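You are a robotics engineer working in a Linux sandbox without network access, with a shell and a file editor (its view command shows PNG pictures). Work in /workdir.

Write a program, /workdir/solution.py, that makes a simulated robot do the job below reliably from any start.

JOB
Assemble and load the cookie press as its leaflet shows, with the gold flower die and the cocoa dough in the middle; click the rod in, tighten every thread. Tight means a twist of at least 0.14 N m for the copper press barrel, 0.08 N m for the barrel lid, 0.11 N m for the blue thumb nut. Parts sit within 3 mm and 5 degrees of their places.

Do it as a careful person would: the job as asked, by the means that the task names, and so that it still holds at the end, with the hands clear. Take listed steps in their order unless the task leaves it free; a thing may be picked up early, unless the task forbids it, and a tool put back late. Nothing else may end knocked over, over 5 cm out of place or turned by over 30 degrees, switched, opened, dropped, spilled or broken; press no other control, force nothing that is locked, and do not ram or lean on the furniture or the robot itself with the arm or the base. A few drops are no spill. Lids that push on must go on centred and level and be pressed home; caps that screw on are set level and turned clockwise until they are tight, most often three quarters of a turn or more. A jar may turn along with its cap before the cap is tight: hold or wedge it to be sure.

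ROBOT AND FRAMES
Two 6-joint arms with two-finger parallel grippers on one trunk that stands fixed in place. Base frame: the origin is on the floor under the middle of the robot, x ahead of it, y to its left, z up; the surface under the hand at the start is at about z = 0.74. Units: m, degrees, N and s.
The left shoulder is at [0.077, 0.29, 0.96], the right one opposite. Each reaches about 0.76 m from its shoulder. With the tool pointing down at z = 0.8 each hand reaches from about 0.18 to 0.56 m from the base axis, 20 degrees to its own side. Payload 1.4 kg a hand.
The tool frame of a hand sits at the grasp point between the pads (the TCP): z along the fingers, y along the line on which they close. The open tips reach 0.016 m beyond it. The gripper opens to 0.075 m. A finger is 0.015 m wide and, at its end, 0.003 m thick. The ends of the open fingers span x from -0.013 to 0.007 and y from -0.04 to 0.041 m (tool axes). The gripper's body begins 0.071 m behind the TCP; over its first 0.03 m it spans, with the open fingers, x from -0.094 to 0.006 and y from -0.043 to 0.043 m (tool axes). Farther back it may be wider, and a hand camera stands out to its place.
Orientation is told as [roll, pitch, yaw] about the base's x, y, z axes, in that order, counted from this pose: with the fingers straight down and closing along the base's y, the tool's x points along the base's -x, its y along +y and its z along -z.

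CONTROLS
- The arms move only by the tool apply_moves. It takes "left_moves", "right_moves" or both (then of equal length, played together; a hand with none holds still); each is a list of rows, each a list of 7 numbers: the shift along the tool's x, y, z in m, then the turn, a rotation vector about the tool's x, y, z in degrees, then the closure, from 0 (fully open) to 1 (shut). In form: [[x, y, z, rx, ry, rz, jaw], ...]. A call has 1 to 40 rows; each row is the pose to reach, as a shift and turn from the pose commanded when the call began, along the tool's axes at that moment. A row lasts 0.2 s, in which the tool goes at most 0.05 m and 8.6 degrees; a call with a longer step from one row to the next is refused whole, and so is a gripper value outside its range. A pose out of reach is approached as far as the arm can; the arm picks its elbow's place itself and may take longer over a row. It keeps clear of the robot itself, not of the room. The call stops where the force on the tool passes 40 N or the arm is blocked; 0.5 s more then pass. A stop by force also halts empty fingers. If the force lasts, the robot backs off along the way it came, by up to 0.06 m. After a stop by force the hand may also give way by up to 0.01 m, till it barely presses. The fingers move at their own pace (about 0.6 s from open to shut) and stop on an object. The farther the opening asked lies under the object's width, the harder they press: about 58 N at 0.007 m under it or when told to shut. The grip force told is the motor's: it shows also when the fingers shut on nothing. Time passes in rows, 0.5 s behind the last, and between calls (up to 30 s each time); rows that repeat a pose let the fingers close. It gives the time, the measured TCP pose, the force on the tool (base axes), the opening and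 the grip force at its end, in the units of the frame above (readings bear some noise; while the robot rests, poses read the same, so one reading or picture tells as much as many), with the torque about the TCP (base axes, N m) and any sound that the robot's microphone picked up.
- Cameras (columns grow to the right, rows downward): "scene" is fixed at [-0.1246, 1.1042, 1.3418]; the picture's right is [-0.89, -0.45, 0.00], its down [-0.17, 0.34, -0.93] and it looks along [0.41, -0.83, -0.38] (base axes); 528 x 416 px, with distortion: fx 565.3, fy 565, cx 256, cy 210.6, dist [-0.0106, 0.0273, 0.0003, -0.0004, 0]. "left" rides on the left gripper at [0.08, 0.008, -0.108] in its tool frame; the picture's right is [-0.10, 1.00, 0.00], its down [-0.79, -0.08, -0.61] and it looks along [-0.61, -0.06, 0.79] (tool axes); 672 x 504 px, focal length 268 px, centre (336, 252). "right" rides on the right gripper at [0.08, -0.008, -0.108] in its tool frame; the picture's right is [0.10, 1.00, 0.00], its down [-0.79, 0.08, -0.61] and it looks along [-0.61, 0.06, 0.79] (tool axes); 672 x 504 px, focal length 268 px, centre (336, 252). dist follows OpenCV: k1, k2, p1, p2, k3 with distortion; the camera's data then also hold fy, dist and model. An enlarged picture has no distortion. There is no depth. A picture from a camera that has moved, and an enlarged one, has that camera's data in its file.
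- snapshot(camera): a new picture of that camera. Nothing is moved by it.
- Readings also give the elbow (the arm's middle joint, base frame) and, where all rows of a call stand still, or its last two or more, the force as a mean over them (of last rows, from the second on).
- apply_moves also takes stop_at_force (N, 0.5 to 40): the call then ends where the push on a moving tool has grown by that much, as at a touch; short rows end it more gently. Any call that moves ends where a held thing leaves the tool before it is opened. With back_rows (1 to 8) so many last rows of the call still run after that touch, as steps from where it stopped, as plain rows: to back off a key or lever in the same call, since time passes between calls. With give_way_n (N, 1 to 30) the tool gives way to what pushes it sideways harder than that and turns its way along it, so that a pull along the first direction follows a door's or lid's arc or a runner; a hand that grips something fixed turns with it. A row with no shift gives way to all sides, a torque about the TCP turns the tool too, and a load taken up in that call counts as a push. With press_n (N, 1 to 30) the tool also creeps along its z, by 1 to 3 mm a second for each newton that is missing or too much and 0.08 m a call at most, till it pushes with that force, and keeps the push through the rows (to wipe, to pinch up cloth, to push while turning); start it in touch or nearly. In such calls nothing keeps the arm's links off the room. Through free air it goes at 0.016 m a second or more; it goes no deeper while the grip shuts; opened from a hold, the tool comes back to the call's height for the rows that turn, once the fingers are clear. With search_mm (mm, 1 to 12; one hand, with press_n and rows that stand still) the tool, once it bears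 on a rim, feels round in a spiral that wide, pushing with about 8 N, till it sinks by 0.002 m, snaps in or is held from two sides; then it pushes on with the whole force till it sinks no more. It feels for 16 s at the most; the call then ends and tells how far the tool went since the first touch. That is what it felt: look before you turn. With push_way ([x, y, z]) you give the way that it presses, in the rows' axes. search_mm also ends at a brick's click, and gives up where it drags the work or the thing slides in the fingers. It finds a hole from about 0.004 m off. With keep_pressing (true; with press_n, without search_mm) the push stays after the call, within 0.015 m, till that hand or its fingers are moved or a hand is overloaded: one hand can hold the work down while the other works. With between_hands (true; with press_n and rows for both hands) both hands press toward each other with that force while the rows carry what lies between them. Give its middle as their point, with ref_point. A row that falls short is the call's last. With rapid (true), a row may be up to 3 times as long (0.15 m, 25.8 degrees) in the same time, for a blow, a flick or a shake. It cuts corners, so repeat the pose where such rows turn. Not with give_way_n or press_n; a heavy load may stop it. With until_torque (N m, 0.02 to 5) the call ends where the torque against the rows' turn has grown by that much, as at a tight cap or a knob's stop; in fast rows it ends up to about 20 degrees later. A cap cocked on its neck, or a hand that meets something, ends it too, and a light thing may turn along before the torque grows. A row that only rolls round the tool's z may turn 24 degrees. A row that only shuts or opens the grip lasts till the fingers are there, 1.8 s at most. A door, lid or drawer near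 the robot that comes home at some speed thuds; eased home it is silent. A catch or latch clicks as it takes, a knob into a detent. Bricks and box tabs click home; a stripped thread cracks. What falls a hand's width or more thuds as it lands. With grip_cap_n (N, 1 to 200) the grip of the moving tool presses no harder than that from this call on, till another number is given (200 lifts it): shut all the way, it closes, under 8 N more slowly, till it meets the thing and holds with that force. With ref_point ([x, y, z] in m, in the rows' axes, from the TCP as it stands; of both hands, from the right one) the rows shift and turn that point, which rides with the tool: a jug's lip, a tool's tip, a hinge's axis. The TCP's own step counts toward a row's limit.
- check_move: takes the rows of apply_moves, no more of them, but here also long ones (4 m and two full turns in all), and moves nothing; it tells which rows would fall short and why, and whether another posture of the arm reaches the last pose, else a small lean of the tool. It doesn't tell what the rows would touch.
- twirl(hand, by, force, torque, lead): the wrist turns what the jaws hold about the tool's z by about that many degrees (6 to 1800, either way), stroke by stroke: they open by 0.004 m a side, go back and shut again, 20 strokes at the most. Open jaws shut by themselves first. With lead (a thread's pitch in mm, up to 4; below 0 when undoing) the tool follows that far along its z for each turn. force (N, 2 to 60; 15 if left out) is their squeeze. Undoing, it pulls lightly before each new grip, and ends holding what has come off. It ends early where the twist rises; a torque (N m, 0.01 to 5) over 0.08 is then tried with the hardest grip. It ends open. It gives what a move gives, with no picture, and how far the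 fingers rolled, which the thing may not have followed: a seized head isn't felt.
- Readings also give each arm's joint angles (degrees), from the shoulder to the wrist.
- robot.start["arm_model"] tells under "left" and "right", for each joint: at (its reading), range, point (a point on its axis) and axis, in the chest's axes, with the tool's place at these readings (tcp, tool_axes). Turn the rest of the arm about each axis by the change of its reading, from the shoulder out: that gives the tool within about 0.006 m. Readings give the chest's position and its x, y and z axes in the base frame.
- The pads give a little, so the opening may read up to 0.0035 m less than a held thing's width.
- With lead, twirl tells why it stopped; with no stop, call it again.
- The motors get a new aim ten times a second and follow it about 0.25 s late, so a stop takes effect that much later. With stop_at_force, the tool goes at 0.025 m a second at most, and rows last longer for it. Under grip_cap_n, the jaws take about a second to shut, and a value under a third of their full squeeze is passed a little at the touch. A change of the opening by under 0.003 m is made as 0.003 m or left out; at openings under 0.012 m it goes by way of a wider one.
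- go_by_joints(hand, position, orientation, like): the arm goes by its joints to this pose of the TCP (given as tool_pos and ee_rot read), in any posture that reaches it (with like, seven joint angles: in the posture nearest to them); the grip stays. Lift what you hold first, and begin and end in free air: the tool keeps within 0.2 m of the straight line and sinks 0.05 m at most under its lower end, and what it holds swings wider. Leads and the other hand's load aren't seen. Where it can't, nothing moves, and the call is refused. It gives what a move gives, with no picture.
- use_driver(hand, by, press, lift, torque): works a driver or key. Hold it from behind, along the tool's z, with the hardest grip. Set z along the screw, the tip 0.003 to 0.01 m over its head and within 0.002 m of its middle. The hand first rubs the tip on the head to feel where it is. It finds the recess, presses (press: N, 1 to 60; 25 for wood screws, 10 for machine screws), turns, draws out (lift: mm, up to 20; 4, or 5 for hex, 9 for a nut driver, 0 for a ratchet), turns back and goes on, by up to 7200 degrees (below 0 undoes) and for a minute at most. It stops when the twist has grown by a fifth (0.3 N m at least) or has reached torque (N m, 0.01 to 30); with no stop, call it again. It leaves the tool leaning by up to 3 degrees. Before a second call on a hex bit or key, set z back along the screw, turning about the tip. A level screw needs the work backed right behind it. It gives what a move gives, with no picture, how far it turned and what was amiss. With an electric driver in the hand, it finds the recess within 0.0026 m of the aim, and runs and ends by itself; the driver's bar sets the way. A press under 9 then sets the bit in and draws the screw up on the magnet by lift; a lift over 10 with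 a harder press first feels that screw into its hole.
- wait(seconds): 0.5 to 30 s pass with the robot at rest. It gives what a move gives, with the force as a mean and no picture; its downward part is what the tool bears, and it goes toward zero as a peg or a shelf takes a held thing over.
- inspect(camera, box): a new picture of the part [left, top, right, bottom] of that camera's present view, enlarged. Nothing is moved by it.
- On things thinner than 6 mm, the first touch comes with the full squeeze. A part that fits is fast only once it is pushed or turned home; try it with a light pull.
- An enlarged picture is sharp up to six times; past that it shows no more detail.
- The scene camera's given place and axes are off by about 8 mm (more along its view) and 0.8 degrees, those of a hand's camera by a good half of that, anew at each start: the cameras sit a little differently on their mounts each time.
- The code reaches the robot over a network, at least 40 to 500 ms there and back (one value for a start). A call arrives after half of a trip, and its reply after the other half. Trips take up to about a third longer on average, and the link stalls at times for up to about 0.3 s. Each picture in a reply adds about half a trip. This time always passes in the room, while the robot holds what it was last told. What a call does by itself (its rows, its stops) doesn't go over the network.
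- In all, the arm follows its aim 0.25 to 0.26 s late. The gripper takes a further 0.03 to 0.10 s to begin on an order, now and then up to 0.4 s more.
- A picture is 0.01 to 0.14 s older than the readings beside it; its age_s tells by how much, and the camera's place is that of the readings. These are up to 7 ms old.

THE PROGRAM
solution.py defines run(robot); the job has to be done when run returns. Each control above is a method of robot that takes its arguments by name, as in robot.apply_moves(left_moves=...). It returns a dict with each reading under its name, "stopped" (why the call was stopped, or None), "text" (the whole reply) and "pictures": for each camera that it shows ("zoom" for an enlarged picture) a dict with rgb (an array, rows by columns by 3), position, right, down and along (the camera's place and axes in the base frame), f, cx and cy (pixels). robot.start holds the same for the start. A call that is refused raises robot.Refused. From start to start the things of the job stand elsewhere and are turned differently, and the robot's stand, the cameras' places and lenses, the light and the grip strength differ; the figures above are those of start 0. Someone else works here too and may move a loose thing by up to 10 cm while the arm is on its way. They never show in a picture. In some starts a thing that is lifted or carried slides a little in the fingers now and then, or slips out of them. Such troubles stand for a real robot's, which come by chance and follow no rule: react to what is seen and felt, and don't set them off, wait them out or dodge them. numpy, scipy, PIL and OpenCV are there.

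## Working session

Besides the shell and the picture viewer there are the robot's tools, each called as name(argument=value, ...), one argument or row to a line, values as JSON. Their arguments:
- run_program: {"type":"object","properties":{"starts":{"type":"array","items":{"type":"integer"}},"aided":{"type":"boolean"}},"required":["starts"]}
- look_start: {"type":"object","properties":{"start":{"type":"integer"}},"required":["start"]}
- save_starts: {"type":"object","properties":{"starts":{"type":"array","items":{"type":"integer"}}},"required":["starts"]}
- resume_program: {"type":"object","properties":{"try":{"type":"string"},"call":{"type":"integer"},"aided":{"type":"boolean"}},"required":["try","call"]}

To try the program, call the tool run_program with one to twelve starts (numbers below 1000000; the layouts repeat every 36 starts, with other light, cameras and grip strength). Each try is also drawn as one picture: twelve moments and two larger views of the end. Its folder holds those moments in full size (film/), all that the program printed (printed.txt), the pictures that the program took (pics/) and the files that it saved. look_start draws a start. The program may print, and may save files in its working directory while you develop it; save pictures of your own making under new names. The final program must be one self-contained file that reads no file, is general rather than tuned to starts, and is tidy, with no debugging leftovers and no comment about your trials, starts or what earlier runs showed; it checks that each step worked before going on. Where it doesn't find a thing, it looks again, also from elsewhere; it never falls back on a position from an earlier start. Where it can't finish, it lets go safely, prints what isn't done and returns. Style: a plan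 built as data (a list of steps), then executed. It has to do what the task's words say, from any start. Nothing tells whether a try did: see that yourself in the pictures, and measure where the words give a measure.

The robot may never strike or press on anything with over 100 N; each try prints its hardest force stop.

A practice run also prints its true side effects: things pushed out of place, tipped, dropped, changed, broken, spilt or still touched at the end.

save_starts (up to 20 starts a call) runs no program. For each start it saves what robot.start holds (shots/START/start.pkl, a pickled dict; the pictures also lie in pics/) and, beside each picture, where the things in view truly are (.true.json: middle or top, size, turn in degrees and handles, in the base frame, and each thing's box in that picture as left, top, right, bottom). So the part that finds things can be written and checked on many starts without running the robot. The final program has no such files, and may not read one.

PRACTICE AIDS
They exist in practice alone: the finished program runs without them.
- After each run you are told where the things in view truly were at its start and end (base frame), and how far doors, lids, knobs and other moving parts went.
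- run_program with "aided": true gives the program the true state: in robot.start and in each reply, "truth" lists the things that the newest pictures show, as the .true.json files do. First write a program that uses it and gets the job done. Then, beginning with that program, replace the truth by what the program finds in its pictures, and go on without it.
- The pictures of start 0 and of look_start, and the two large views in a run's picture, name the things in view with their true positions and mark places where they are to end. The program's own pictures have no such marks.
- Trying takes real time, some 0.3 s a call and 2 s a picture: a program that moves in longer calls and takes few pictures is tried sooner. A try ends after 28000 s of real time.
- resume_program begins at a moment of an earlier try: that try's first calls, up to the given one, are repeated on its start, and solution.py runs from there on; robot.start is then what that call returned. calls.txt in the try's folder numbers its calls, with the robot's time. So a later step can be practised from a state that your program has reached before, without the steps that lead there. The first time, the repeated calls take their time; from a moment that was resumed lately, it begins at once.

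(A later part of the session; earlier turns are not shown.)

```bash
cd /workdir && cat src/hands.py src/planner.py
```

```text
ON_TABLE = np.array([0.004, 0.004, 0.002, 0.004, 0.004, 0.004])
NEARBY = np.array([0.0015, 0.0015, 0.0015, 0.004, 0.004, 0.004])
PERCHED = np.array([0.002, 0.002, 0.003, 0.03, 0.03, 0.004])
IN_HAND = np.array([0.002, 0.0006, 0.002, 0.012, 0.03, 0.01])
SLIPPED = np.array([0.008, 0.002, 0.008, 0.03, 0.15, 0.03])
PAD = np.array([0, 0, 0.012])


def upright(T, position):
    return pose(position, rot(swing(T[:3, 2], UP)) @ T[:3, :3])


def tilt(T):
    return math.degrees(math.acos(min(T[2, 2], 1)))


class Hands:
    """Looking closely, taking, carrying, setting down and turning."""

    def __init__(self, world):
        self.world = world

    def close_up(self, arm, thing, margin):
        corners = thing.corners(self.world.pose_of(thing))
        return arm.picture(corners + margin * unit(corners - corners.mean(0)))

    def spot(self, arm, thing, spread=ON_TABLE, least=0.4):
        """Measure where a thing stands. A lying barrel is also tried end for end."""
        guesses, fits = [thing.T], []
        if thing.name == "handle" or tilt(thing.T) > 45:
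            spread = np.r_[spread[:5], 12 * spread[5]]
        if tilt(thing.T) > 45:
            guesses.append(turned(thing.T, math.pi * UP, thing.middle()))
        for wider in (1, 2.5):
            picture = self.close_up(arm, thing, 2.5 * wider * spread[0])
            fits += [self.world.find(picture, thing, spread * [wider, wider, 1, 1, 1, 1], guess=guess) for guess in guesses]
            fit = max(filter(None, fits), key=lambda fit: fit.merit, default=None)
            if fit and fit.support > 0.6:
                break
        if fit is None or fit.support < least:
            raise Lost(thing, "where it was")
        if thing.name == "foot":
            # From afar a picture tells the distance less well than the table's height does.
            sight = fit.T[:3, 3] - picture.T[:3, 3]
            fit.T[:3, 3] += (TABLE - fit.T[2, 3]) * sight / sight[2] / (1 + 0.12 / (sight @ sight))
        self.world.move(thing, fit.T)

    def holds(self, arm):
        return abs(arm.width + 0.0015 - PARTS[arm.held.name].width) < 0.006

    def feel(self, arm):
        """Measure how the held part lies in the fingers. Only a picture can tell whether a brittle one is still there."""
        thing = arm.held
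        if not self.holds(arm):
            raise Lost(thing, "in the fingers")
        picture = self.close_up(arm, thing, 0.008)
        fit = self.world.find(picture, thing, IN_HAND, arm.tool[:3, :3])
        if fit is None or fit.support < 0.5:
            fits = [fit, self.world.find(picture, thing, SLIPPED, arm.tool[:3, :3], count=8)]
            fit = max(filter(None, fits), key=lambda fit: fit.merit, default=None)
        if fit and fit.support > 0.25 and np.linalg.norm(thing.middle(fit.T) - thing.middle()) < 0.016:
            thing.grip = inv(arm.tool) @ fit.T
        elif PARTS[thing.name].force is None:
            raise Lost(thing, "in the fingers")

    def approach(self, arm, goal, rise, opening=None):
        """Go to a pose that much above the goal, with the other hand out of the way."""
        if not self.world.other(arm).anchored:
            self.world.park(self.world.other(arm))
        if opening:
            arm.open_on_the_way(opening)
        self.world.travel(arm, shifted(goal, rise * UP))

    def rise(self, arm, height):
        """Go straight up, or as steeply as the arm's reach allows."""
        inward = unit((arm.base - arm.tool[:3, 3]) * [1, 1, 0])
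        goals = np.array([shifted(arm.tool, height * (up * UP + back * inward))
                          for up, back in ((1, 0), (0.8, 0), (1, 0.15), (1, 0.3), (1, -0.3), (1, 0.6), (1, 1), (0.5, 0))])
        arm.slide(goals[np.argmax(np.minimum(arm.chain.solve(goals)[1], 0.015))], speed=0.012)

    def shut(self, arm, thing, force):
        """Close the fingers on a part; gives its pose in the hand."""
        part = PARTS[thing.name]
        if force:
            arm.set_jaw(0, force)
        else:
            arm.pinch(part.width)
        if abs(arm.width + 0.0015 - part.width) > 0.004:
            arm.set_jaw(opening_for(thing))
            raise Lost(thing, "between the fingers")
        grip = inv(arm.tool) @ thing.T
        return shifted(grip, [0, -apply(grip, apply(inv(grip), PAD) * UP)[1], 0])

    def take(self, thing, move):
        """Take a part and lift it clear."""
        arm, part = move.arm, PARTS[thing.name]
        self.approach(arm, move.start @ move.grasp, part.rise, opening_for(thing))
        planned = inv(thing.T) @ move.start
        for spread in (ON_TABLE, NEARBY):
            before = thing.T
            try:
                self.spot(arm, thing, np.maximum(spread, PERCHED) if self.world.on_press(thing.middle()) else spread)
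            except Lost:
                if spread is ON_TABLE:
                    raise
            if gap(before, thing.T)[1] > 25:
                raise Trouble(f"the {thing.name} lies the other way round")
            arm.slide(thing.T @ planned @ move.grasp, within=0.0009, point=PAD)
        thing.T = thing.T @ planned
        thing.grip, arm.held = self.shut(arm, thing, part.force), thing
        self.rise(arm, part.rise)
        self.feel(arm)

    def bring(self, arm, T, within=None):
        """Take the held part straight to a pose."""
        arm.slide(T @ inv(arm.held.grip), within, arm.held.grip[:3, 3])

    def lower(self, arm, start, end, step):
        """Take the held part down in steps, until it bears on something. Gives the height that it has got to."""
        thing, forces = arm.held, [arm.force[2]]
        for share in np.linspace(0, 1, int((start[2, 3] - end[2, 3]) / step + 0.5) + 1)[1:]:
            goal = between(start, end, share)
            arm.follow(arm.line(goal @ inv(thing.grip)), 0.003, learn=False)
            arm.expect_free()
            height = self.world.pose_of(thing)[2, 3]
            lag, felt = height - goal[2, 3], arm.force[2] - np.median(forces)
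            if lag > 0.007 or height < start[2, 3] - 0.002 and (lag > 0.004 or lag + felt / 1000 > 0.0045):
                break
            forces.append(arm.force[2])
        arm.relax()
        return self.world.pose_of(thing)[2, 3]

    def let_go(self, arm, opening):
        thing = arm.held
        self.world.pose_of(thing)
        arm.set_jaw(opening)
        arm.held = thing.grip = None

    def set_down(self, arm, T):
        """Put the held part on the table."""
        thing, part = arm.held, PARTS[arm.held.name]
        self.approach(arm, T @ inv(thing.grip), part.rise)
        if part.force:
            self.feel(arm)
        self.bring(arm, shifted(T, 0.006 * UP), 0.002)
        self.lower(arm, shifted(T, 0.006 * UP), shifted(T, -0.009 * UP), 0.003)
        self.let_go(arm, part.opening)
        thing.T = pose([*thing.T[:2, 3], T[2, 3]], T[:3, :3])
        self.rise(arm, part.rise)
        self.spot(arm, thing)

    def turn_to(self, arm, thing, yaw):
        """Swing the open hand round a part on the press to a yaw, and shut it there. Gives the part's pose in the hand."""
        grasp, point = THREADS[thing.name].grasp, thing.T[:3, 3]
        outward = azimuth(point - arm.base)
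        now = outward + wrap(rpy(arm.tool[:3, :3])[2] - outward, 360)
        if abs(now - yaw) > 5:
            path = spun(pose(point), np.linspace(now, yaw, int(abs(now - yaw) / 3) + 2)[1:]) @ grasp
            arm.follow(arm.chain.solve(path)[0], 0.06, steady=True, rapid=True)
            arm.expect_free()
        self.spot(arm, thing, NEARBY, 0.3)
        thing.T = spun(pose(thing.T[:3, 3]), [yaw])[0]
        arm.slide(thing.T @ grasp, within=0.0012, point=PAD)
        return self.shut(arm, thing, THREADS[thing.name].force)

    def twist(self, arm, thing, grip, angles, push, limit):
        """Turn a part clockwise to each of the angles, pushing the harder the more it resists.

        Gives the twist if that passed the limit or the press began to shift, else None."""
        start, pitch = thing.T, THREADS[thing.name].pitch

        def path(a, b):
            angles = np.linspace(a, b, int(abs(b - a) / 3) + 2)[1:]
            parts = [shifted(T, -pitch * angle / 360 * UP) for T, angle in zip(spun(start, -angles), angles)]
            return arm.chain.solve(np.array(parts) @ inv(grip))[0]

        gone, twist, ended = 0.0, 0.0, False
        if push:
            arm.follow(path(0, 0), 0.02, steady=True, push=push)
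        for angle in angles:
            push = min(push * (1.15 if twist > 0.6 * limit else 1), 26)
            arm.follow(path(gone, angle), 0.03 if push else 0.05, steady=True, push=push, rapid=not push)
            arm.expect_free()
            gone, twist, now = angle, arm.torque[2], arm.tool @ grip
            if twist > limit:
                twist = (twist + arm.rest().torque[2]) / 2
            ended = twist > limit or np.linalg.norm((now - start)[:2, 3]) > 0.005 or tilt(now) > 3
            if ended:
                break
        gone -= wrap(math.degrees(angle_about(UP, start[:3, 0], now[:3, 0])) + gone, 360)
        if push or ended:
            arm.follow(path(gone, gone), 0.02, steady=True, push=push / 2)
        thing.T, thing.screwed = shifted(start, -pitch * gone / 360 * UP), thing.screwed + gone
        return twist if ended else None


SHAFT_HOLDS = np.array([pose(0.16 * UP, hand_axes(yaw, -lean)) @ pose([0, 0, -0.006]) for yaw in range(0, 360, 10) for lean in (86, 92)])


def azimuth(way):
    return math.degrees(math.atan2(way[1], way[0]))


class Move:
    """One way to carry a part: the arm, the part's pose as it is taken, the grasp, and the pose that it is brought to."""

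    def __init__(self, cost, arm=None, start=None, grasp=None, end=None):
        self.cost, self.arm, self.start, self.grasp, self.end = cost, arm, start, grasp, end


class Planner:
    """Chooses arms, grasps and places."""

    def __init__(self, world):
        self.world = world
        self.site = None

    def awkwardness(self, arm, tools, rise, width, ignore=()):
        """A cost for each tool pose; infinite where it, or the pose that much above it, is out of the question."""
        flat = tools.reshape(-1, 4, 4)
        both = np.stack([flat, flat + pose(rise * UP) - np.eye(4)])
        q, room = arm.chain.solve(both)
        room = room.min(0)
        sight = np.linspace(PAD, arm.mount[:3, 3], 8)[1:5]
        cost = np.full(len(flat), np.inf)
        fit = np.flatnonzero((room > 0.05) & (flat[:, 2, 2] < 0.1))
        if len(fit):
            clear = self.world.clearance(arm, q[:, fit], width, ignore=ignore, alone=True).min(0)
            lean = np.degrees(np.arccos(-flat[fit, 2, 2].clip(-1, 1)))
            camera = (both[1, fit] @ arm.mount)[:, 0, 3]
            farther = both[1, fit]
            farther[:, :2, 3] += 0.01 * unit(farther[:, :2, 3] - arm.base[:2])
            points = np.einsum("kij,nj->kni", flat[fit, :3, :3], sight) + flat[fit, None, :3, 3]
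            blind = np.any([other.distance(points).min(1) < 0.003 for other in self.world.standing() if other not in ignore], 0)
            cost[fit] = np.where(clear > 0.003, (lean / 20) ** 2 + 0.02 / np.maximum(clear, 0.001) + 0.15 / room[fit]
                                 + 0.3 * q[0, fit, 5] ** 2 + 0.7 * (q[0, fit, 4] - math.pi / 2) ** 2
                                 + 100 * np.maximum(0.18 - camera, 0) + 3 * blind + 6 * (arm.chain.solve(farther)[1] < 0.03), np.inf)
        return cost.reshape(tools.shape[:-2])

    def handling(self, arm, thing, T):
        """For each of the part's grasps: the cost of holding it at T, and the turn of T about its own axis that is best for that."""
        part = PARTS[thing.name]
        poses = T @ part.turns
        ignore = [thing] + (self.world.pressed if self.world.on_press(thing.middle(T)) else [])
        cost = self.awkwardness(arm, poses @ part.grasps[:, None], part.rise, opening_for(thing), ignore) + part.askew / 10
        return cost.min(1), poses[np.arange(len(poses)), cost.argmin(1)]

    def fitting(self, arm, thing, ends):
        """For each of the part's grasps: the cost of putting it into the press, and the best of the poses at its entry."""
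        part = PARTS[thing.name]
        rise = max(self.world.top() - ends[0, 2, 3], 0) + 0.012
        cost = self.awkwardness(arm, ends @ part.grasps[:, None], rise, part.opening, [thing] + self.world.pressed)
        cost[~part.fit] = np.inf
        return cost.min(1), ends[cost.argmin(1)]

    def best_move(self, thing, starts, ends):
        """The cheapest pairing of what handling or fitting gave for each arm."""
        moves = [Move(here[k] + there[k], arm, start[k], grasp, end[k])
                 for arm, (here, start), (there, end) in zip(self.world.arms, starts, ends)
                 for k, grasp in enumerate(PARTS[thing.name].grasps)]
        return min(moves, key=lambda move: move.cost)

    def each_arm(self, method, *arguments):
        return [method(arm, *arguments) for arm in self.world.arms]

    def free_spots(self, thing, obstacles, margin, spacing):
        points = GRID[::spacing, ::spacing].reshape(-1, 2)
        points = np.c_[points, np.full(len(points), TABLE + 0.003)]
        room = np.min([other.distance(points) for other in obstacles if other is not thing], 0)
        return points[(self.world.inside(points) > margin + 0.015) & (room > margin)] - 0.003 * UP

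    def lies(self, thing, worker):
        """Poses on free spots of the table, handy for the working arm, in which a part can be left."""
        half = {"barrel": 0.03, "handle": 0.03}.get(thing.name, thing.body[0][0].radius)
        spots = self.free_spots(thing, self.world.standing(), half + 0.018, 6)
        spots = spots[np.linalg.norm(spots - self.site, axis=1) > 0.09 + half]
        far = [np.linalg.norm(spots - arm.base, axis=1) for arm in (worker, self.world.other(worker))]
        order, chosen = np.argsort(np.abs(far[0] - 0.4) + np.maximum(far[1] - 0.48, 0) * 0.5), []
        for spot in spots[order]:
            if len(chosen) < 14 and all(np.linalg.norm(spot - other) > 0.035 for other in chosen):
                chosen.append(spot)
        if thing.name not in ("barrel", "handle"):
            return [pose(spot) for spot in chosen]
        flat = LOOKS[thing.name].lies[0]
        found = [T @ flat for spot in chosen for T in spun(pose(spot), azimuth(worker.base - spot) + np.arange(-90, 91, 30))]
        others = [other for other in self.world.standing() if other is not thing]
        return [T for T in found if min(other.distance(thing.corners(T)).min() for other in others) > 0.012
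                and self.world.inside(thing.corners(T)).min() > 0.025]

    def detour(self, thing, worker, ends):
        """The best move to a free spot from which the part can then be brought to the ends; its cost counts both legs."""
        starts, best = self.each_arm(self.handling, thing, thing.T), Move(np.inf)
        for lie in self.lies(thing, worker):
            there = self.each_arm(self.handling, thing, lie)
            move = self.best_move(thing, starts, there)
            move.cost = 3.5 + 0.3 * move.cost + self.best_move(thing, there, ends).cost
            best = min(best, move, key=lambda move: move.cost)
        return best

    def sweep(self, arm, thing, point, other=None):
        """The widest range of yaws, clockwise, through which a hand can turn a part at a point.

        other gives the joint angles of the other arm if it is near."""
        yaws = azimuth(point - arm.base) + np.arange(140, -141, -5)
        q, room = arm.chain.solve(spun(pose(point), yaws) @ THREADS[thing.name].grasp)
        width = PARTS[thing.name].opening
        ignore = [thing] + [near for near in self.world.standing() if np.linalg.norm((near.middle() - point)[:2]) < 0.03]
        good = (room > 0.12) & (self.world.clearance(arm, q, width, ignore=ignore, alone=True) > 0.012)
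        if other is not None:
            good &= self.world.apart(arm, q, width, other) > 0.012
        runs, count = ndimage.label(good)
        return yaws[runs == np.argmax(np.bincount(runs[good]))] if count else yaws[:0]

    def hold(self, worker, point, ignore):
        """The cost and the pose of the best hold that the other hand can take of the rod while the nut is screwed on."""
        holder, nut = self.world.other(worker), self.world.named("nut")
        tools = pose(point) @ SHAFT_HOLDS
        q, room = holder.chain.solve(np.stack([tools @ pose([0, 0, -back]) for back in (0, 0.02, 0.06)]))
        best = np.inf, None
        for k in np.flatnonzero(room.min(0) > 0.06):
            clear = self.world.clearance(holder, q[:, k], PARTS["rod"].opening, ignore=ignore, alone=True).min()
            strokes = self.sweep(worker, nut, point + PARTS["nut"].rest * UP, q[0, k]) if clear > 0.005 else []
            if len(strokes) > 10:
                cost = 80 / len(strokes) + 0.15 / room[:, k].min() + 0.01 / clear + 0.7 * (q[0, k, 4] - math.pi / 2) ** 2
                best = min(best, (cost, tools[k]), key=lambda entry: entry[0])
        return best

    def reach(self, thing, worker, parts, site=None):
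        """The cost of taking a part when its turn comes: with those before it gone, and the press at the site if one is given.

        The rod cannot be put down on the way, so the same hand has to get it into the press."""
        world, now = self.world, self.world.things
        world.things = [other for other in now if other.name != "foot" and other not in parts[:parts.index(thing)]]
        if site is not None:
            world.things.append(Thing("press", pose(site), [FOOT] if thing.name in ("die", "barrel") else WHOLE_PRESS))
        costs = []
        for arm in world.arms:
            cost = self.handling(arm, thing, thing.T)[0]
            if thing.name == "rod" and site is not None:
                ends = pose(site + PARTS["rod"].entry * UP) @ TURNS @ PARTS["rod"].grasps[:, None]
                cost = cost + self.awkwardness(arm, ends, 0.02, 0.02, world.things[-1:]).min(1) - 4 * (arm is not worker)
            costs.append(cost.min() + 4 * (arm is not worker))
        world.things = now
        return min(*costs, np.inf if thing.name == "rod" and site is not None else 60)

    def choose_site(self):
        """Where the press is built, by which arm, and the parts that have to be cleared away from there first."""
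        world = self.world
        foot = world.named("foot")
        parts = [thing for name in list(PARTS)[1:] for thing in world.things if thing.name == name]
        loose = [thing for thing in parts if thing.name in ("barrel", "piston", "lid", "handle", "nut")]
        spots = self.free_spots(foot, [thing for thing in world.things if thing not in loose], 0.052, 4)
        crowd = sum(np.clip((0.1 - thing.distance(spots + 0.005 * UP)) / 0.03, 0, 1.5) for thing in loose)
        ranked = []
        for worker in world.arms:
            far = [np.linalg.norm((spots - arm.base)[:, :2], axis=1) for arm in (worker, world.other(worker))]
            cost = ((far[0] - 0.3) / 0.035) ** 2 + (np.maximum(0.54 - far[1], 0) / 0.03) ** 2 + (np.maximum(far[1] - 0.68, 0) / 0.03) ** 2
            cost += np.maximum(0.3 - spots[:, 0], 0) / 0.03 + np.maximum(0.08 - world.inside(spots), 0) / 0.02
            ranked += [(own + crowding, own, worker, spot) for own, crowding, spot in zip(cost, crowd, spots) if own < 12]
        unhindered = {(thing, arm): self.reach(thing, arm, parts) for thing in parts for arm in {entry[2] for entry in ranked}}
        best, tried = (np.inf,), []
        for _, cost, worker, spot in sorted(ranked, key=lambda entry: entry[0]):
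            if len(tried) >= 14 and np.isfinite(best[0]) or any(np.linalg.norm(spot - other) < 0.02 for other in tried):
                continue
            tried.append(spot)
            cost += self.hold(worker, spot, loose + [foot])[0]
            cost += 0.3 * self.awkwardness(worker, spun(pose(spot), SPINS) @ PARTS["foot"].grasps[1], 0.03, 0.073, loose + [foot]).min()
            in_the_way = []
            for thing in parts if np.isfinite(cost) else []:
                reach = self.reach(thing, worker, parts, spot)
                if thing in loose and (reach > unhindered[thing, worker] + 5 or thing.distance(spot + 0.005 * UP) < 0.062):
                    in_the_way.append(thing)
                cost += 0.4 * (unhindered[thing, worker] + 6 if thing in in_the_way else reach)
            best = min(best, (cost, spot, worker, in_the_way), key=lambda entry: entry[0])
        if not np.isfinite(best[0]):
            raise Trouble("there is no room to build the press")
        self.site = best[1]
        return best[2:]


def opening_for(thing):
    return 0.06 if thing.name == "handle" else PARTS[thing.name].opening
```

```bash
cd /workdir && cat src/arm.py src/parts.py
```

```text
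TABLE = 0.74
FINGER = np.array([(6.5, 0, 15.7), (-4.6, 0, 15.8), (-16.9, 0, 2.2), (-34.6, 0, -24.9), (6.45, 2.5, 15.25), (7.6, 6.6, -13.2),
                   (9.3, 20, -49.7), (6.1, 1.7, 15.8), (7, 0, -50), (-50, 0, -50), (-4.6, 2.5, 15.3), (-45, 18, -50)])
PALM = Block([(x, y, z) for x in (-94, 9) for y in (-50, 50) for z in (-62, -125)])
FINGER_BALLS = np.array([(5, 1.5, 14.5, 1.5), (-3, 1.5, 14.5, 1.5), (4.5, 2, 7, 2.5), (-9, 2, 7, 2), (4, 2.5, -2, 3),
                         (-17, 2, -2, 2.5), (4, 3.5, -15, 4), (-12, 3.5, -15, 4), (-27, 3, -15, 4), (1, 7, -32, 7),
                         (-22, 7, -32, 7), (-44, 5, -32, 6), (-3, 11, -52, 11), (-35, 11, -52, 11), (-62, 8, -48, 9),
                         (-92, 8, -58, 9)]) / 1000
HAND_BALLS = np.array([(x, y, -86, 15) for x in (-9, -44, -79) for y in (-28, 0, 28)]
                      + [(-44, 0, -122, 32), (-44, 0, -160, 34), (15, 0, -118, 14), (50, 0, -122, 14),
                         (88, 0, -121, 24)]) / 1000
FRICTION = np.radians([0.2, 0.8, 0.5, 0.2, 0.22, 0.22])
SCATTER = np.radians([0.06, 0.17, 0.3, 0.13, 0.05, 0.1])
STIFFNESS = np.array([80, 80, 80, 10, 10, 10])
FULL_GRIP = 200
ROW = 0.048, 8.4


class Trouble(Exception):
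    """A step did not go as it should."""


class Lost(Trouble):
    """A thing is not where it should be."""

    def __init__(self, thing, where):
        super().__init__(f"the {thing.name} is not {where}")
        self.thing = thing


class Lines(Block):
    """Edges that hide nothing."""

    def hides(self, points, eye):
        return np.zeros(len(points), bool)


class Arm:
    """One arm with its camera. Joint angles q and poses are true ones: the readings plus the offsets found."""

    def __init__(self, robot, side):
        start = robot.start
        self.robot, self.side = robot, side
        self.sign = 1 if side == "left" else -1
        self.chain = self.told = Chain(start["arm_model"][side], pose(start["chest position"], np.array(start["chest axes"]).T))
        self.base = self.chain.points[0] * [1, 1, 0]
        self.offsets, self.errors, self.heard = np.zeros(6), np.zeros(14), ""
        self.note(start)
        along, right = unit([-0.6095, -0.06 * self.sign, 0.7905]), unit([-0.098 * self.sign, 0.9952, 0])
        self.told_mount = camera_pose({"position": [0.0798, 0.008 * self.sign, -0.1077], "right": right,
                                       "down": np.cross(along, right), "along": along})
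        self.mount = self.seen_mount = self.told_mount
        self.aim, self.adrift = self.reading, False
        self.friction, self.sag, self.way = FRICTION.copy(), np.zeros(6), np.zeros(6)
        self.doubt = np.array([np.diag([0.004, 0.25 * friction]) ** 2 for friction in FRICTION])
        self.jaw, self.held, self.strained, self.anchored = 0.0, None, False, False
        self.fingers = [Block(FINGER * [1, s, 1]) for s in (-1, 1)]

    def note(self, reply):
        told = {key[len(self.side) + 1:]: value for key, value in reply.items() if key.startswith(self.side + "_")}
        self.reading = self.told.solve(pose(told["tool_pos"], hand_axes(*told["ee_rot"][::-1])))[0]
        self.width, self.squeeze = told["width"], told["grasp_force"]
        self.force, self.torque = np.array(told.get("mean force", told["ft_force"])), np.array(told["torque"])
        self.stopped = reply["stopped"] or ("out of reach" if self.side + " hand out of reach" in reply["text"] else None)
        self.heard += " ".join(line for line in reply["text"].splitlines() if "heard" in line)

    @property
    def q(self):
        return self.reading + self.offsets

    @property
    def tool(self):
        return self.chain.forward(self.q)

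    def hand_solids(self):
        tool = self.tool
        return [(finger, tool @ pose([0, s * self.width / 2, 0])) for finger, s in zip(self.fingers, (-1, 1))] + [(PALM, tool)]

    def balls(self, q, width=None):
        """Centres [..., n, 3] and radii of balls that cover the hand, wrist and arm."""
        links = self.chain.links(q)
        tool = links[..., 5, :, :] @ self.chain.tool
        half = np.array([0, (max(self.width, 0.0751 * (1 - self.jaw)) if width is None else width) / 2, 0, 0])
        hand = np.vstack([FINGER_BALLS + half, (FINGER_BALLS + half) * [1, -1, 1, 1], HAND_BALLS])
        centres = [np.einsum("...ij,nj->...ni", tool[..., :3, :3], hand[:, :3]) + tool[..., None, :3, 3]]
        p = self.chain.points
        on_links = [(1, p[1:2] + np.outer([0.5, 0.75, 1], p[2] - p[1])), (2, p[2:3] + np.outer([0.25, 0.5, 0.75, 1], p[3] - p[2])),
                    (3, np.array([p[4] + 0.02 * unit(p[4] - self.chain.wrist)]))]
        for link, points in on_links:
            T = links[..., link, :, :]
            centres.append(np.einsum("...ij,nj->...ni", T[..., :3, :3], points) + T[..., None, :3, 3])
        return np.concatenate(centres, -2), np.r_[hand[:, 3], np.full(8, 0.042)]

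    def send(self, aims, **options):
        """Play commanded joint angles as rows."""
        aims = np.clip(aims, self.told.low, self.told.high)
        for _ in range(3):
            tools = self.chain.forward(np.vstack([self.aim, aims]))
            counts = [int(max(np.divide(gap(a, b), ROW)) / (3 if options.get("rapid") else 1)) + 1 for a, b in zip(tools, tools[1:])]
            aims = np.vstack([np.linspace(a, b, n + 1)[1:] for a, b, n in zip(np.vstack([self.aim, aims]), aims, counts)])
        for first in range(0, len(aims), 40):
            part = aims[first:first + 40]
            steps = inv(self.chain.forward(self.aim)) @ self.chain.forward(part)
            rows = np.c_[steps[:, :3, 3], np.degrees(rotvec(steps[:, :3, :3])), np.full(len(part), self.jaw)]
            self.note(self.robot.apply_moves(**{self.side + "_moves": rows.tolist()}, **options))
            self.aim = part[-1]
            if self.stopped or "press_n" in options or "give_way_n" in options:
                self.lose_aim()
                break

    def lose_aim(self):
        self.aim, self.adrift, self.way = self.reading + self.sag, True, np.zeros(6)
        self.doubt[:, 0, 0] += 1e-4

    def regain_aim(self):
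        if self.adrift:
            T = self.told.forward(self.reading)
            self.note(self.robot.go_by_joints(hand=self.side, position=T[:3, 3].tolist(), orientation=rpy(T[:3, :3]).tolist()))
            self.aim, self.adrift, self.sag, self.way = self.told.solve(T)[0], False, np.zeros(6), np.zeros(6)

    def follow(self, path, speed, steady=False, learn=True, push=0.0, **options):
        """Move along joint angles at a speed in m a row, leading each joint by its friction and by a downward push in N."""
        path = np.vstack([self.q, path])
        tools = self.chain.forward(path)
        shift = np.linalg.norm(np.diff(tools[:, :3, 3], axis=0), axis=1)
        turn = np.linalg.norm(rotvec(np.swapaxes(tools[:-1, :3, :3], 1, 2) @ tools[1:, :3, :3]), axis=1)
        turn = np.maximum(turn, np.abs(np.diff(path, axis=0)).max(1))
        rows = np.r_[0, np.cumsum(np.maximum(shift / speed, turn / min(0.4 if options.get("rapid") else 0.14 if steady else 0.1, 5 * speed)) + 1e-9)]
        count = int(rows[-1] * (1 if steady else 1.5)) + (1 if steady else 2)
        share = np.arange(count + 1) / count
        share = share if steady else share ** 2 * (3 - 2 * share)
        goals = np.stack([np.interp(share * rows[-1], rows, joint) for joint in path.T], 1)
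        aims, mark, way = [], goals[0], np.zeros(6)
        for goal in goals[1:]:
            moves = np.abs(goal - mark) > 5e-4
            way, mark = np.where(moves, np.sign(goal - mark), way), np.where(moves, goal, mark)
            aims.append(goal - self.offsets + self.sag + self.friction * way + (self.bearing(goal, (0, 0, 0), push) if push else 0))
        before, self.way, self.strained = self.reading, way, True
        self.send(np.array(aims), **options)
        self.doubt[:, 0, 0] += 1e-4 * shift.sum() + 1e-7
        if learn and not (self.stopped or options or push):
            surprise = np.clip(self.aim - self.reading - self.sag - self.friction * way, -0.02, 0.02)
            stuck = np.abs(self.reading - before) < 5e-4
            surprise = np.where(stuck, np.abs(goals[-1] - goals[0]).clip(0, 0.003) * way, surprise)
            self.learn(surprise, np.abs(mark - goals[0]) > 5e-4, 0.002 + 0.06 * speed)

    def learn(self, surprise, moved, noise):
        """A Kalman step for each joint's sag and friction, from how far it ended off its expected place."""
        effect = np.stack([moved, self.way * moved], 1)
        spread = np.einsum("jab,jb->ja", self.doubt, effect)
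        gain = spread / (np.sum(spread * effect, 1) + noise ** 2)[:, None]
        self.doubt -= gain[:, :, None] * spread[:, None]
        self.sag = np.clip(self.sag + gain[:, 0] * surprise, -0.04, 0.04)
        self.friction = np.clip(self.friction + gain[:, 1] * surprise, 0.3 * FRICTION, 2.5 * FRICTION)

    def line(self, goal, start=None):
        """Joint angles along the straight way to a pose."""
        start = self.tool if start is None else start
        shift, turn = gap(start, goal)
        count = int(max(shift / 0.004, turn / 2)) + 1
        path, room = self.chain.solve(np.array([between(start, goal, (k + 1) / count) for k in range(count)]))
        if room[-1] < -0.02:
            raise Trouble(f"the {self.side} arm cannot reach there")
        return path

    def slide(self, goal, within=None, point=(0, 0, 0), speed=0.008, rise=0.45):
        """Go straight to a pose; with within, correct until a point of the tool is that near, its height counting by rise."""

        def miss(q):
            tool = self.chain.forward(q)
            return np.r_[(apply(goal, point) - apply(tool, point)) * [1, 1, rise], 0.04 * rotvec(goal[:3, :3] @ tool[:3, :3].T)]

        if gap(self.tool, goal)[0] > 0.004 or gap(self.tool, goal)[1] > 1.5:
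            self.follow(self.line(goal), speed)
            self.expect_free()
        for attempt in range(8 if within else 0):
            if np.linalg.norm(miss(self.q)) < within * (1 + attempt / 6):
                break
            if attempt > 1 and np.linalg.norm(miss(self.q)) > 0.012:
                raise Trouble(f"the {self.side} hand does not get to its place")
            self.nudge(miss)

    def nudge(self, miss):
        """Correct a small miss, a function of the joint angles, with the joints that do it with the least scatter."""
        now = miss(self.q)
        J = np.array([(now - miss(self.q + 1e-4 * joint)) / 1e-4 for joint in np.eye(6)]).T
        choices = []
        for used in np.array(list(np.ndindex((2,) * 6))[1:]):
            step = np.linalg.lstsq(J * used, now, rcond=1e-6)[0] * used
            choices.append((np.sum((J @ step - now) ** 2) + np.sum((J * SCATTER * used) ** 2), step))
        self.follow([self.q + min(choices, key=lambda choice: choice[0])[1]], 0.01, steady=True)
        self.expect_free()

    def bearing(self, q, point, force):
        """How far each joint has to be aimed beyond its place for a point of the tool to push down with a force."""
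        heights = apply(np.eye(4), [apply(T, point) for T in self.chain.forward(np.vstack([q, q + 1e-4 * np.eye(6)]))])[:, 2]
        return -force * (heights[1:] - heights[0]) / 1e-4 / STIFFNESS

    def flick(self, depth, lower):
        """Aim that far down and at once back, to a little lower than before; the hand follows a little over half of the way."""
        top = self.chain.forward(self.aim)
        self.send(self.chain.solve(np.array([shifted(top, -depth * UP), shifted(top, -lower * UP)]))[0], rapid=True)

    def expect_free(self):
        if self.stopped:
            raise Trouble(f"the {self.side} arm was stopped: {self.stopped}")

    def rest(self):
        """Take a fresh reading."""
        self.note(self.robot.wait(seconds=0.5))
        return self

    def relax(self):
        """Aim each joint at where it is, so that it rests in the middle of its friction."""
        if self.strained:
            self.way, self.strained = np.zeros(6), False
            self.send(np.array([self.reading + self.sag]))

    def open_on_the_way(self, opening):
        self.jaw = float(np.clip(1 - opening / 0.0751, 0, 1))

    def set_jaw(self, opening, force=None):
        """Open to a width, or shut (opening 0) with a force."""
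        self.relax()
        self.jaw = float(np.clip(1 - opening / 0.0751, 0, 1))
        self.doubt[:, 0, 0] += 1e-5
        self.send(np.array([self.aim] * 2), **({} if force is None else {"grip_cap_n": force}))

    def pinch(self, width):
        """Hold something brittle with a few newtons: close to its width, and a millimetre farther if that is hardly felt.

        The jaws go by whole millimetres, and squeeze hard if they end short of what was asked: so ask a little less."""
        aim = width + 0.0001
        for _ in range(2):
            self.set_jaw(width + 0.006, FULL_GRIP)
            aim = self.width - math.floor((self.width - aim + 0.001) * 1000) / 1000
            self.jaw = 1 - (aim + 0.00035) / 0.0751
            self.send(np.array([self.aim]))
            if self.squeeze + self.rest().squeeze > 1.8:
                return
            aim -= 0.0005

    def picture(self, points=None):
        """A new picture, enlarged round the points if any are given; T is the camera's pose."""
        box = None
        if points is not None:
            seen = apply(inv(self.tool @ self.mount), points)
            pixels = 267.6 * seen[:, :2] / np.maximum(seen[:, 2:], 0.02) + [336, 252]
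            low, high = np.clip(pixels.min(0), 0, [672, 504]), np.clip(pixels.max(0), 0, [672, 504])
            size = np.array([4, 3]) * int(np.clip(np.max((high - low) / [4, 3]) + 1, 28, 168))
            corner = np.clip((low + high - size) / 2, 0, [672, 504] - size).astype(int)
            box = [*corner.tolist(), *(corner + size).tolist()] if size[0] < 600 else None
        if box:
            data = self.robot.inspect(camera=self.side, box=box)["pictures"]["zoom"]
        else:
            data = self.robot.snapshot(camera=self.side)["pictures"][self.side]
        return self.adopt(data)

    def adopt(self, data):
        self.reading = self.told.solve(camera_pose(data) @ inv(self.told_mount))[0]
        picture = Picture(data)
        picture.arm, picture.reading = self, self.reading
        self.place(picture)
        picture.hand = [(shape, inv(picture.T) @ T) for shape, T in self.hand_solids()]
        return picture

    def place(self, picture):
        picture.T, picture.maps = self.chain.forward(picture.reading + self.offsets) @ self.mount, {}

    def corrected(self, errors):
        """Joint offsets, kinematics and camera mount for errors of the joints (6), the stand (5) and the camera's aim (3)."""
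        foot = pose(self.told.points[0])
        stand = foot @ pose(errors[6:9], rot([*errors[9:11], 0])) @ inv(foot)
        chain = self.told.moved(stand)
        chain.low, chain.high = chain.low + errors[:6], chain.high + errors[:6]
        return errors[:6], chain, pose(axes=rot(errors[11:])) @ self.seen_mount

    def find_mount(self, picture):
        """Place the camera on the hand by the edges of the open fingers."""
        body = []
        for s in (-1, 1):
            v = FINGER * [1, s, 1] + [0, s * self.width * 500, 0]
            lines = [(0.9 * v[a] + 0.1 * v[b], 0.1 * v[a] + 0.9 * v[b]) for a, b in ((0, 1), (1, 2), (2, 3), (4, 5), (5, 6))]
            body.append((Lines(v, lines + [(v[7] - [0, 0.4, 0], v[7] + [0, 0.4, 0])]), np.eye(4)))
        guess = inv(self.told_mount)
        fit = locate(picture, body, guess, pose(axes=guess[:3, :3]), [0.005] * 3 + [0.008] * 3)
        if fit is None or fit.support < 0.5:
            return False
        self.mount = self.seen_mount = inv(fit.T)
        return True


def camera_pose(data):
    u, _, v = np.linalg.svd(np.array([data["right"], data["down"], data["along"]]).T)
    return pose(data["position"], u @ v)


SPINS = np.arange(0, 360, 15)
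TURNS = spun(np.eye(4), SPINS)


def top_grasps(tip, leans):
    """Tool poses in an upright part's frame, with the lowest corner of the fingers at the height tip."""
    grasps = []
    for lean in leans:
        axes = hand_axes(0, -lean)
        pad = np.array([0.001 + 0.003 * math.sin(math.radians(lean)), 0, 0.012])
        grasps.append(pose([*-(axes @ pad)[:2], tip - (FINGER[:4] @ axes[2]).min() / 1000], axes))
    return np.array(grasps)


def wall_grasps(leans):
    """Tool poses across the barrel's wall, as high as its collar and the palm allow."""
    pad = spatial.ConvexHull(FINGER[:, [0, 2]] / 1000).equations
    collar = np.array([(x, 0, 0.099) for x in np.linspace(-0.011, 0.011, 5)])
    grasps = []
    for lean in leans:
        for flip in (0, math.pi):
            axes = hand_axes(0, -lean) @ rot(flip * UP)
            for height in (0.072, 0.064, 0.056, 0.048):
                grasp = pose(height * UP - 0.001 * axes[:, 2], axes)
                beside = (apply(inv(grasp), collar)[:, [0, 2]] @ pad[:, :2].T + pad[:, 2]).max(1).min()
                if beside > 0.004 and apply(inv(grasp), BARREL.corners)[:, 2].min() > -0.06:
                    grasps.append(grasp)
                    break
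    return np.array(grasps)


class Part:
    """How a part is handled. Lengths are given in mm, and heights are those of its bottom in the press.

    width, tip, force: where and how hard the fingers hold it (no force: it is brittle). lean: how far the hand may lean
    at the press. view: from how far ahead and aside the hand looks at the press. entry: where the part is lined up.
    release: between which heights it is let go. rest: where it then comes to lie."""

    def __init__(self, shapes, width, tip, force, lean=0, view=(0, 0), entry=0, release=(0, 0), rest=0, rise=30, grasps=None):
        self.shapes, self.force = shapes, force
        self.width, self.tip, self.entry, self.rest, self.rise = np.array([width, tip, entry, rest, rise]) / 1000
        self.view, self.release = np.array([view, release]) / 1000
        self.opening = min(self.width + 0.016, 0.075)
        self.grasps = top_grasps(self.tip, (-10, 0, 10, 20, 27, 34, 40, 45, 50)) if grasps is None else grasps
        self.fit = np.degrees(np.arccos(-self.grasps[:, 2, 2])) < lean + 0.5
        self.turns, self.askew = np.array([TURNS] * len(self.grasps)), np.zeros(len(TURNS))


class Bar(Part):
    """A part that is not round. It can be taken by an end too, and swings into line when the fingers close on it askew."""

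    def __init__(self, *arguments):
        super().__init__(*arguments)
        pivots = [np.eye(4)] * len(self.grasps) + [pose([-0.028, 0, 0])] * 4
        self.grasps = np.array(pivots) @ np.vstack([self.grasps, self.grasps[-4:]])
        self.fit = np.r_[self.fit, [False] * 4]
        angles = np.arange(-45, 46, 15)
        self.turns = np.array([[end @ turn @ inv(pivot) for end in spun(np.eye(4), (0, 180)) for turn in spun(pivot, angles)]
                               for pivot in pivots])
        self.askew = np.tile(np.abs(angles), 2)


class Thread:
    """A thread: its pitch and the seat of its part in mm, its turns, and the grasp, grip, push and twist that it is tightened with."""

    def __init__(self, pitch, seat, turns, tip, lean, force, push, twist):
        self.pitch, self.seat, self.turns, self.force, self.push, self.twist = pitch / 1000, seat / 1000, turns, force, push, twist
        self.grasp = top_grasps(tip / 1000, [lean])[0]


PARTS = {
    "foot": Part([FOOT], 57, 19, 30),
    "die": Part([DIE], 47, 2.5, 20, 20, (0, 60), 36.5, (30.5, 35), 17),
    "barrel": Part([BARREL], 48, 103.5, FULL_GRIP, 62, (0, 75), 36.5, (25, 34.5), 30, 50, wall_grasps(range(30, 141, 10))),
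    "honey": Part([DOUGH], 39, 16, None, 34, (0, 50), 141, (124, 131)),
    "cocoa": Part([DOUGH], 39, 16, None, 34, (0, 50), 141, (124, 131)),
    "piston": Part([PISTON], 18, 15, 25, 20, (0, 50), 141, (120, 130), 108.2),
    "rod": Part([SHAFT, SQUARE, STUD], 10, 45, FULL_GRIP, 50, (0, 15), 138, (123, 128.5), 121, 50),
    "lid": Part([LID], 56.4, 7, 30, 27, (40, 0), 204, (126, 135), 131),
    "handle": Bar([HANDLE], 20, 4, 30, 27, (0, 28), 216.5, (194, 198.5), 191),
    "nut": Part([NUT], 25.4, 5, 25, 27, (28, 0), 216.5, (206, 212), 209.7),
}
THREADS = {
    "barrel": Thread(3, 23.8, 2, 103.5, 0, 40, 12, 0.25),
    "lid": Thread(3, 124.5, 2, 5, -10, 40, 12, 0.2),
    "nut": Thread(1, 203.5, 6, 5, 0, 22, 0, 0.2),
}
STANDS = {"plate": [PLATE], "rod holder": [ROD_HOLDER], "die holder": [DIE_HOLDER], "other die": [DIE], "shelf": [SHELF]}
SHAPES = {**STANDS, **{name: part.shapes for name, part in PARTS.items()}}
BEDS = {"honey": {"plate": 0.0037}, "cocoa": {"plate": 0.0037}, "die": {"die holder": 0.02}, "die holder": {"die": 0, "other die": 0},
        "plate": {"honey": 0, "cocoa": 0}, "rod holder": {"rod": 0}}
WHOLE_PRESS = [Turned([(0, 0), (40, 0), (29, 16), (29, 147), (0, 147)], [], []), Turned([(0, 0), (12, 0), (12, 215), (0, 215)], [], [])]
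```

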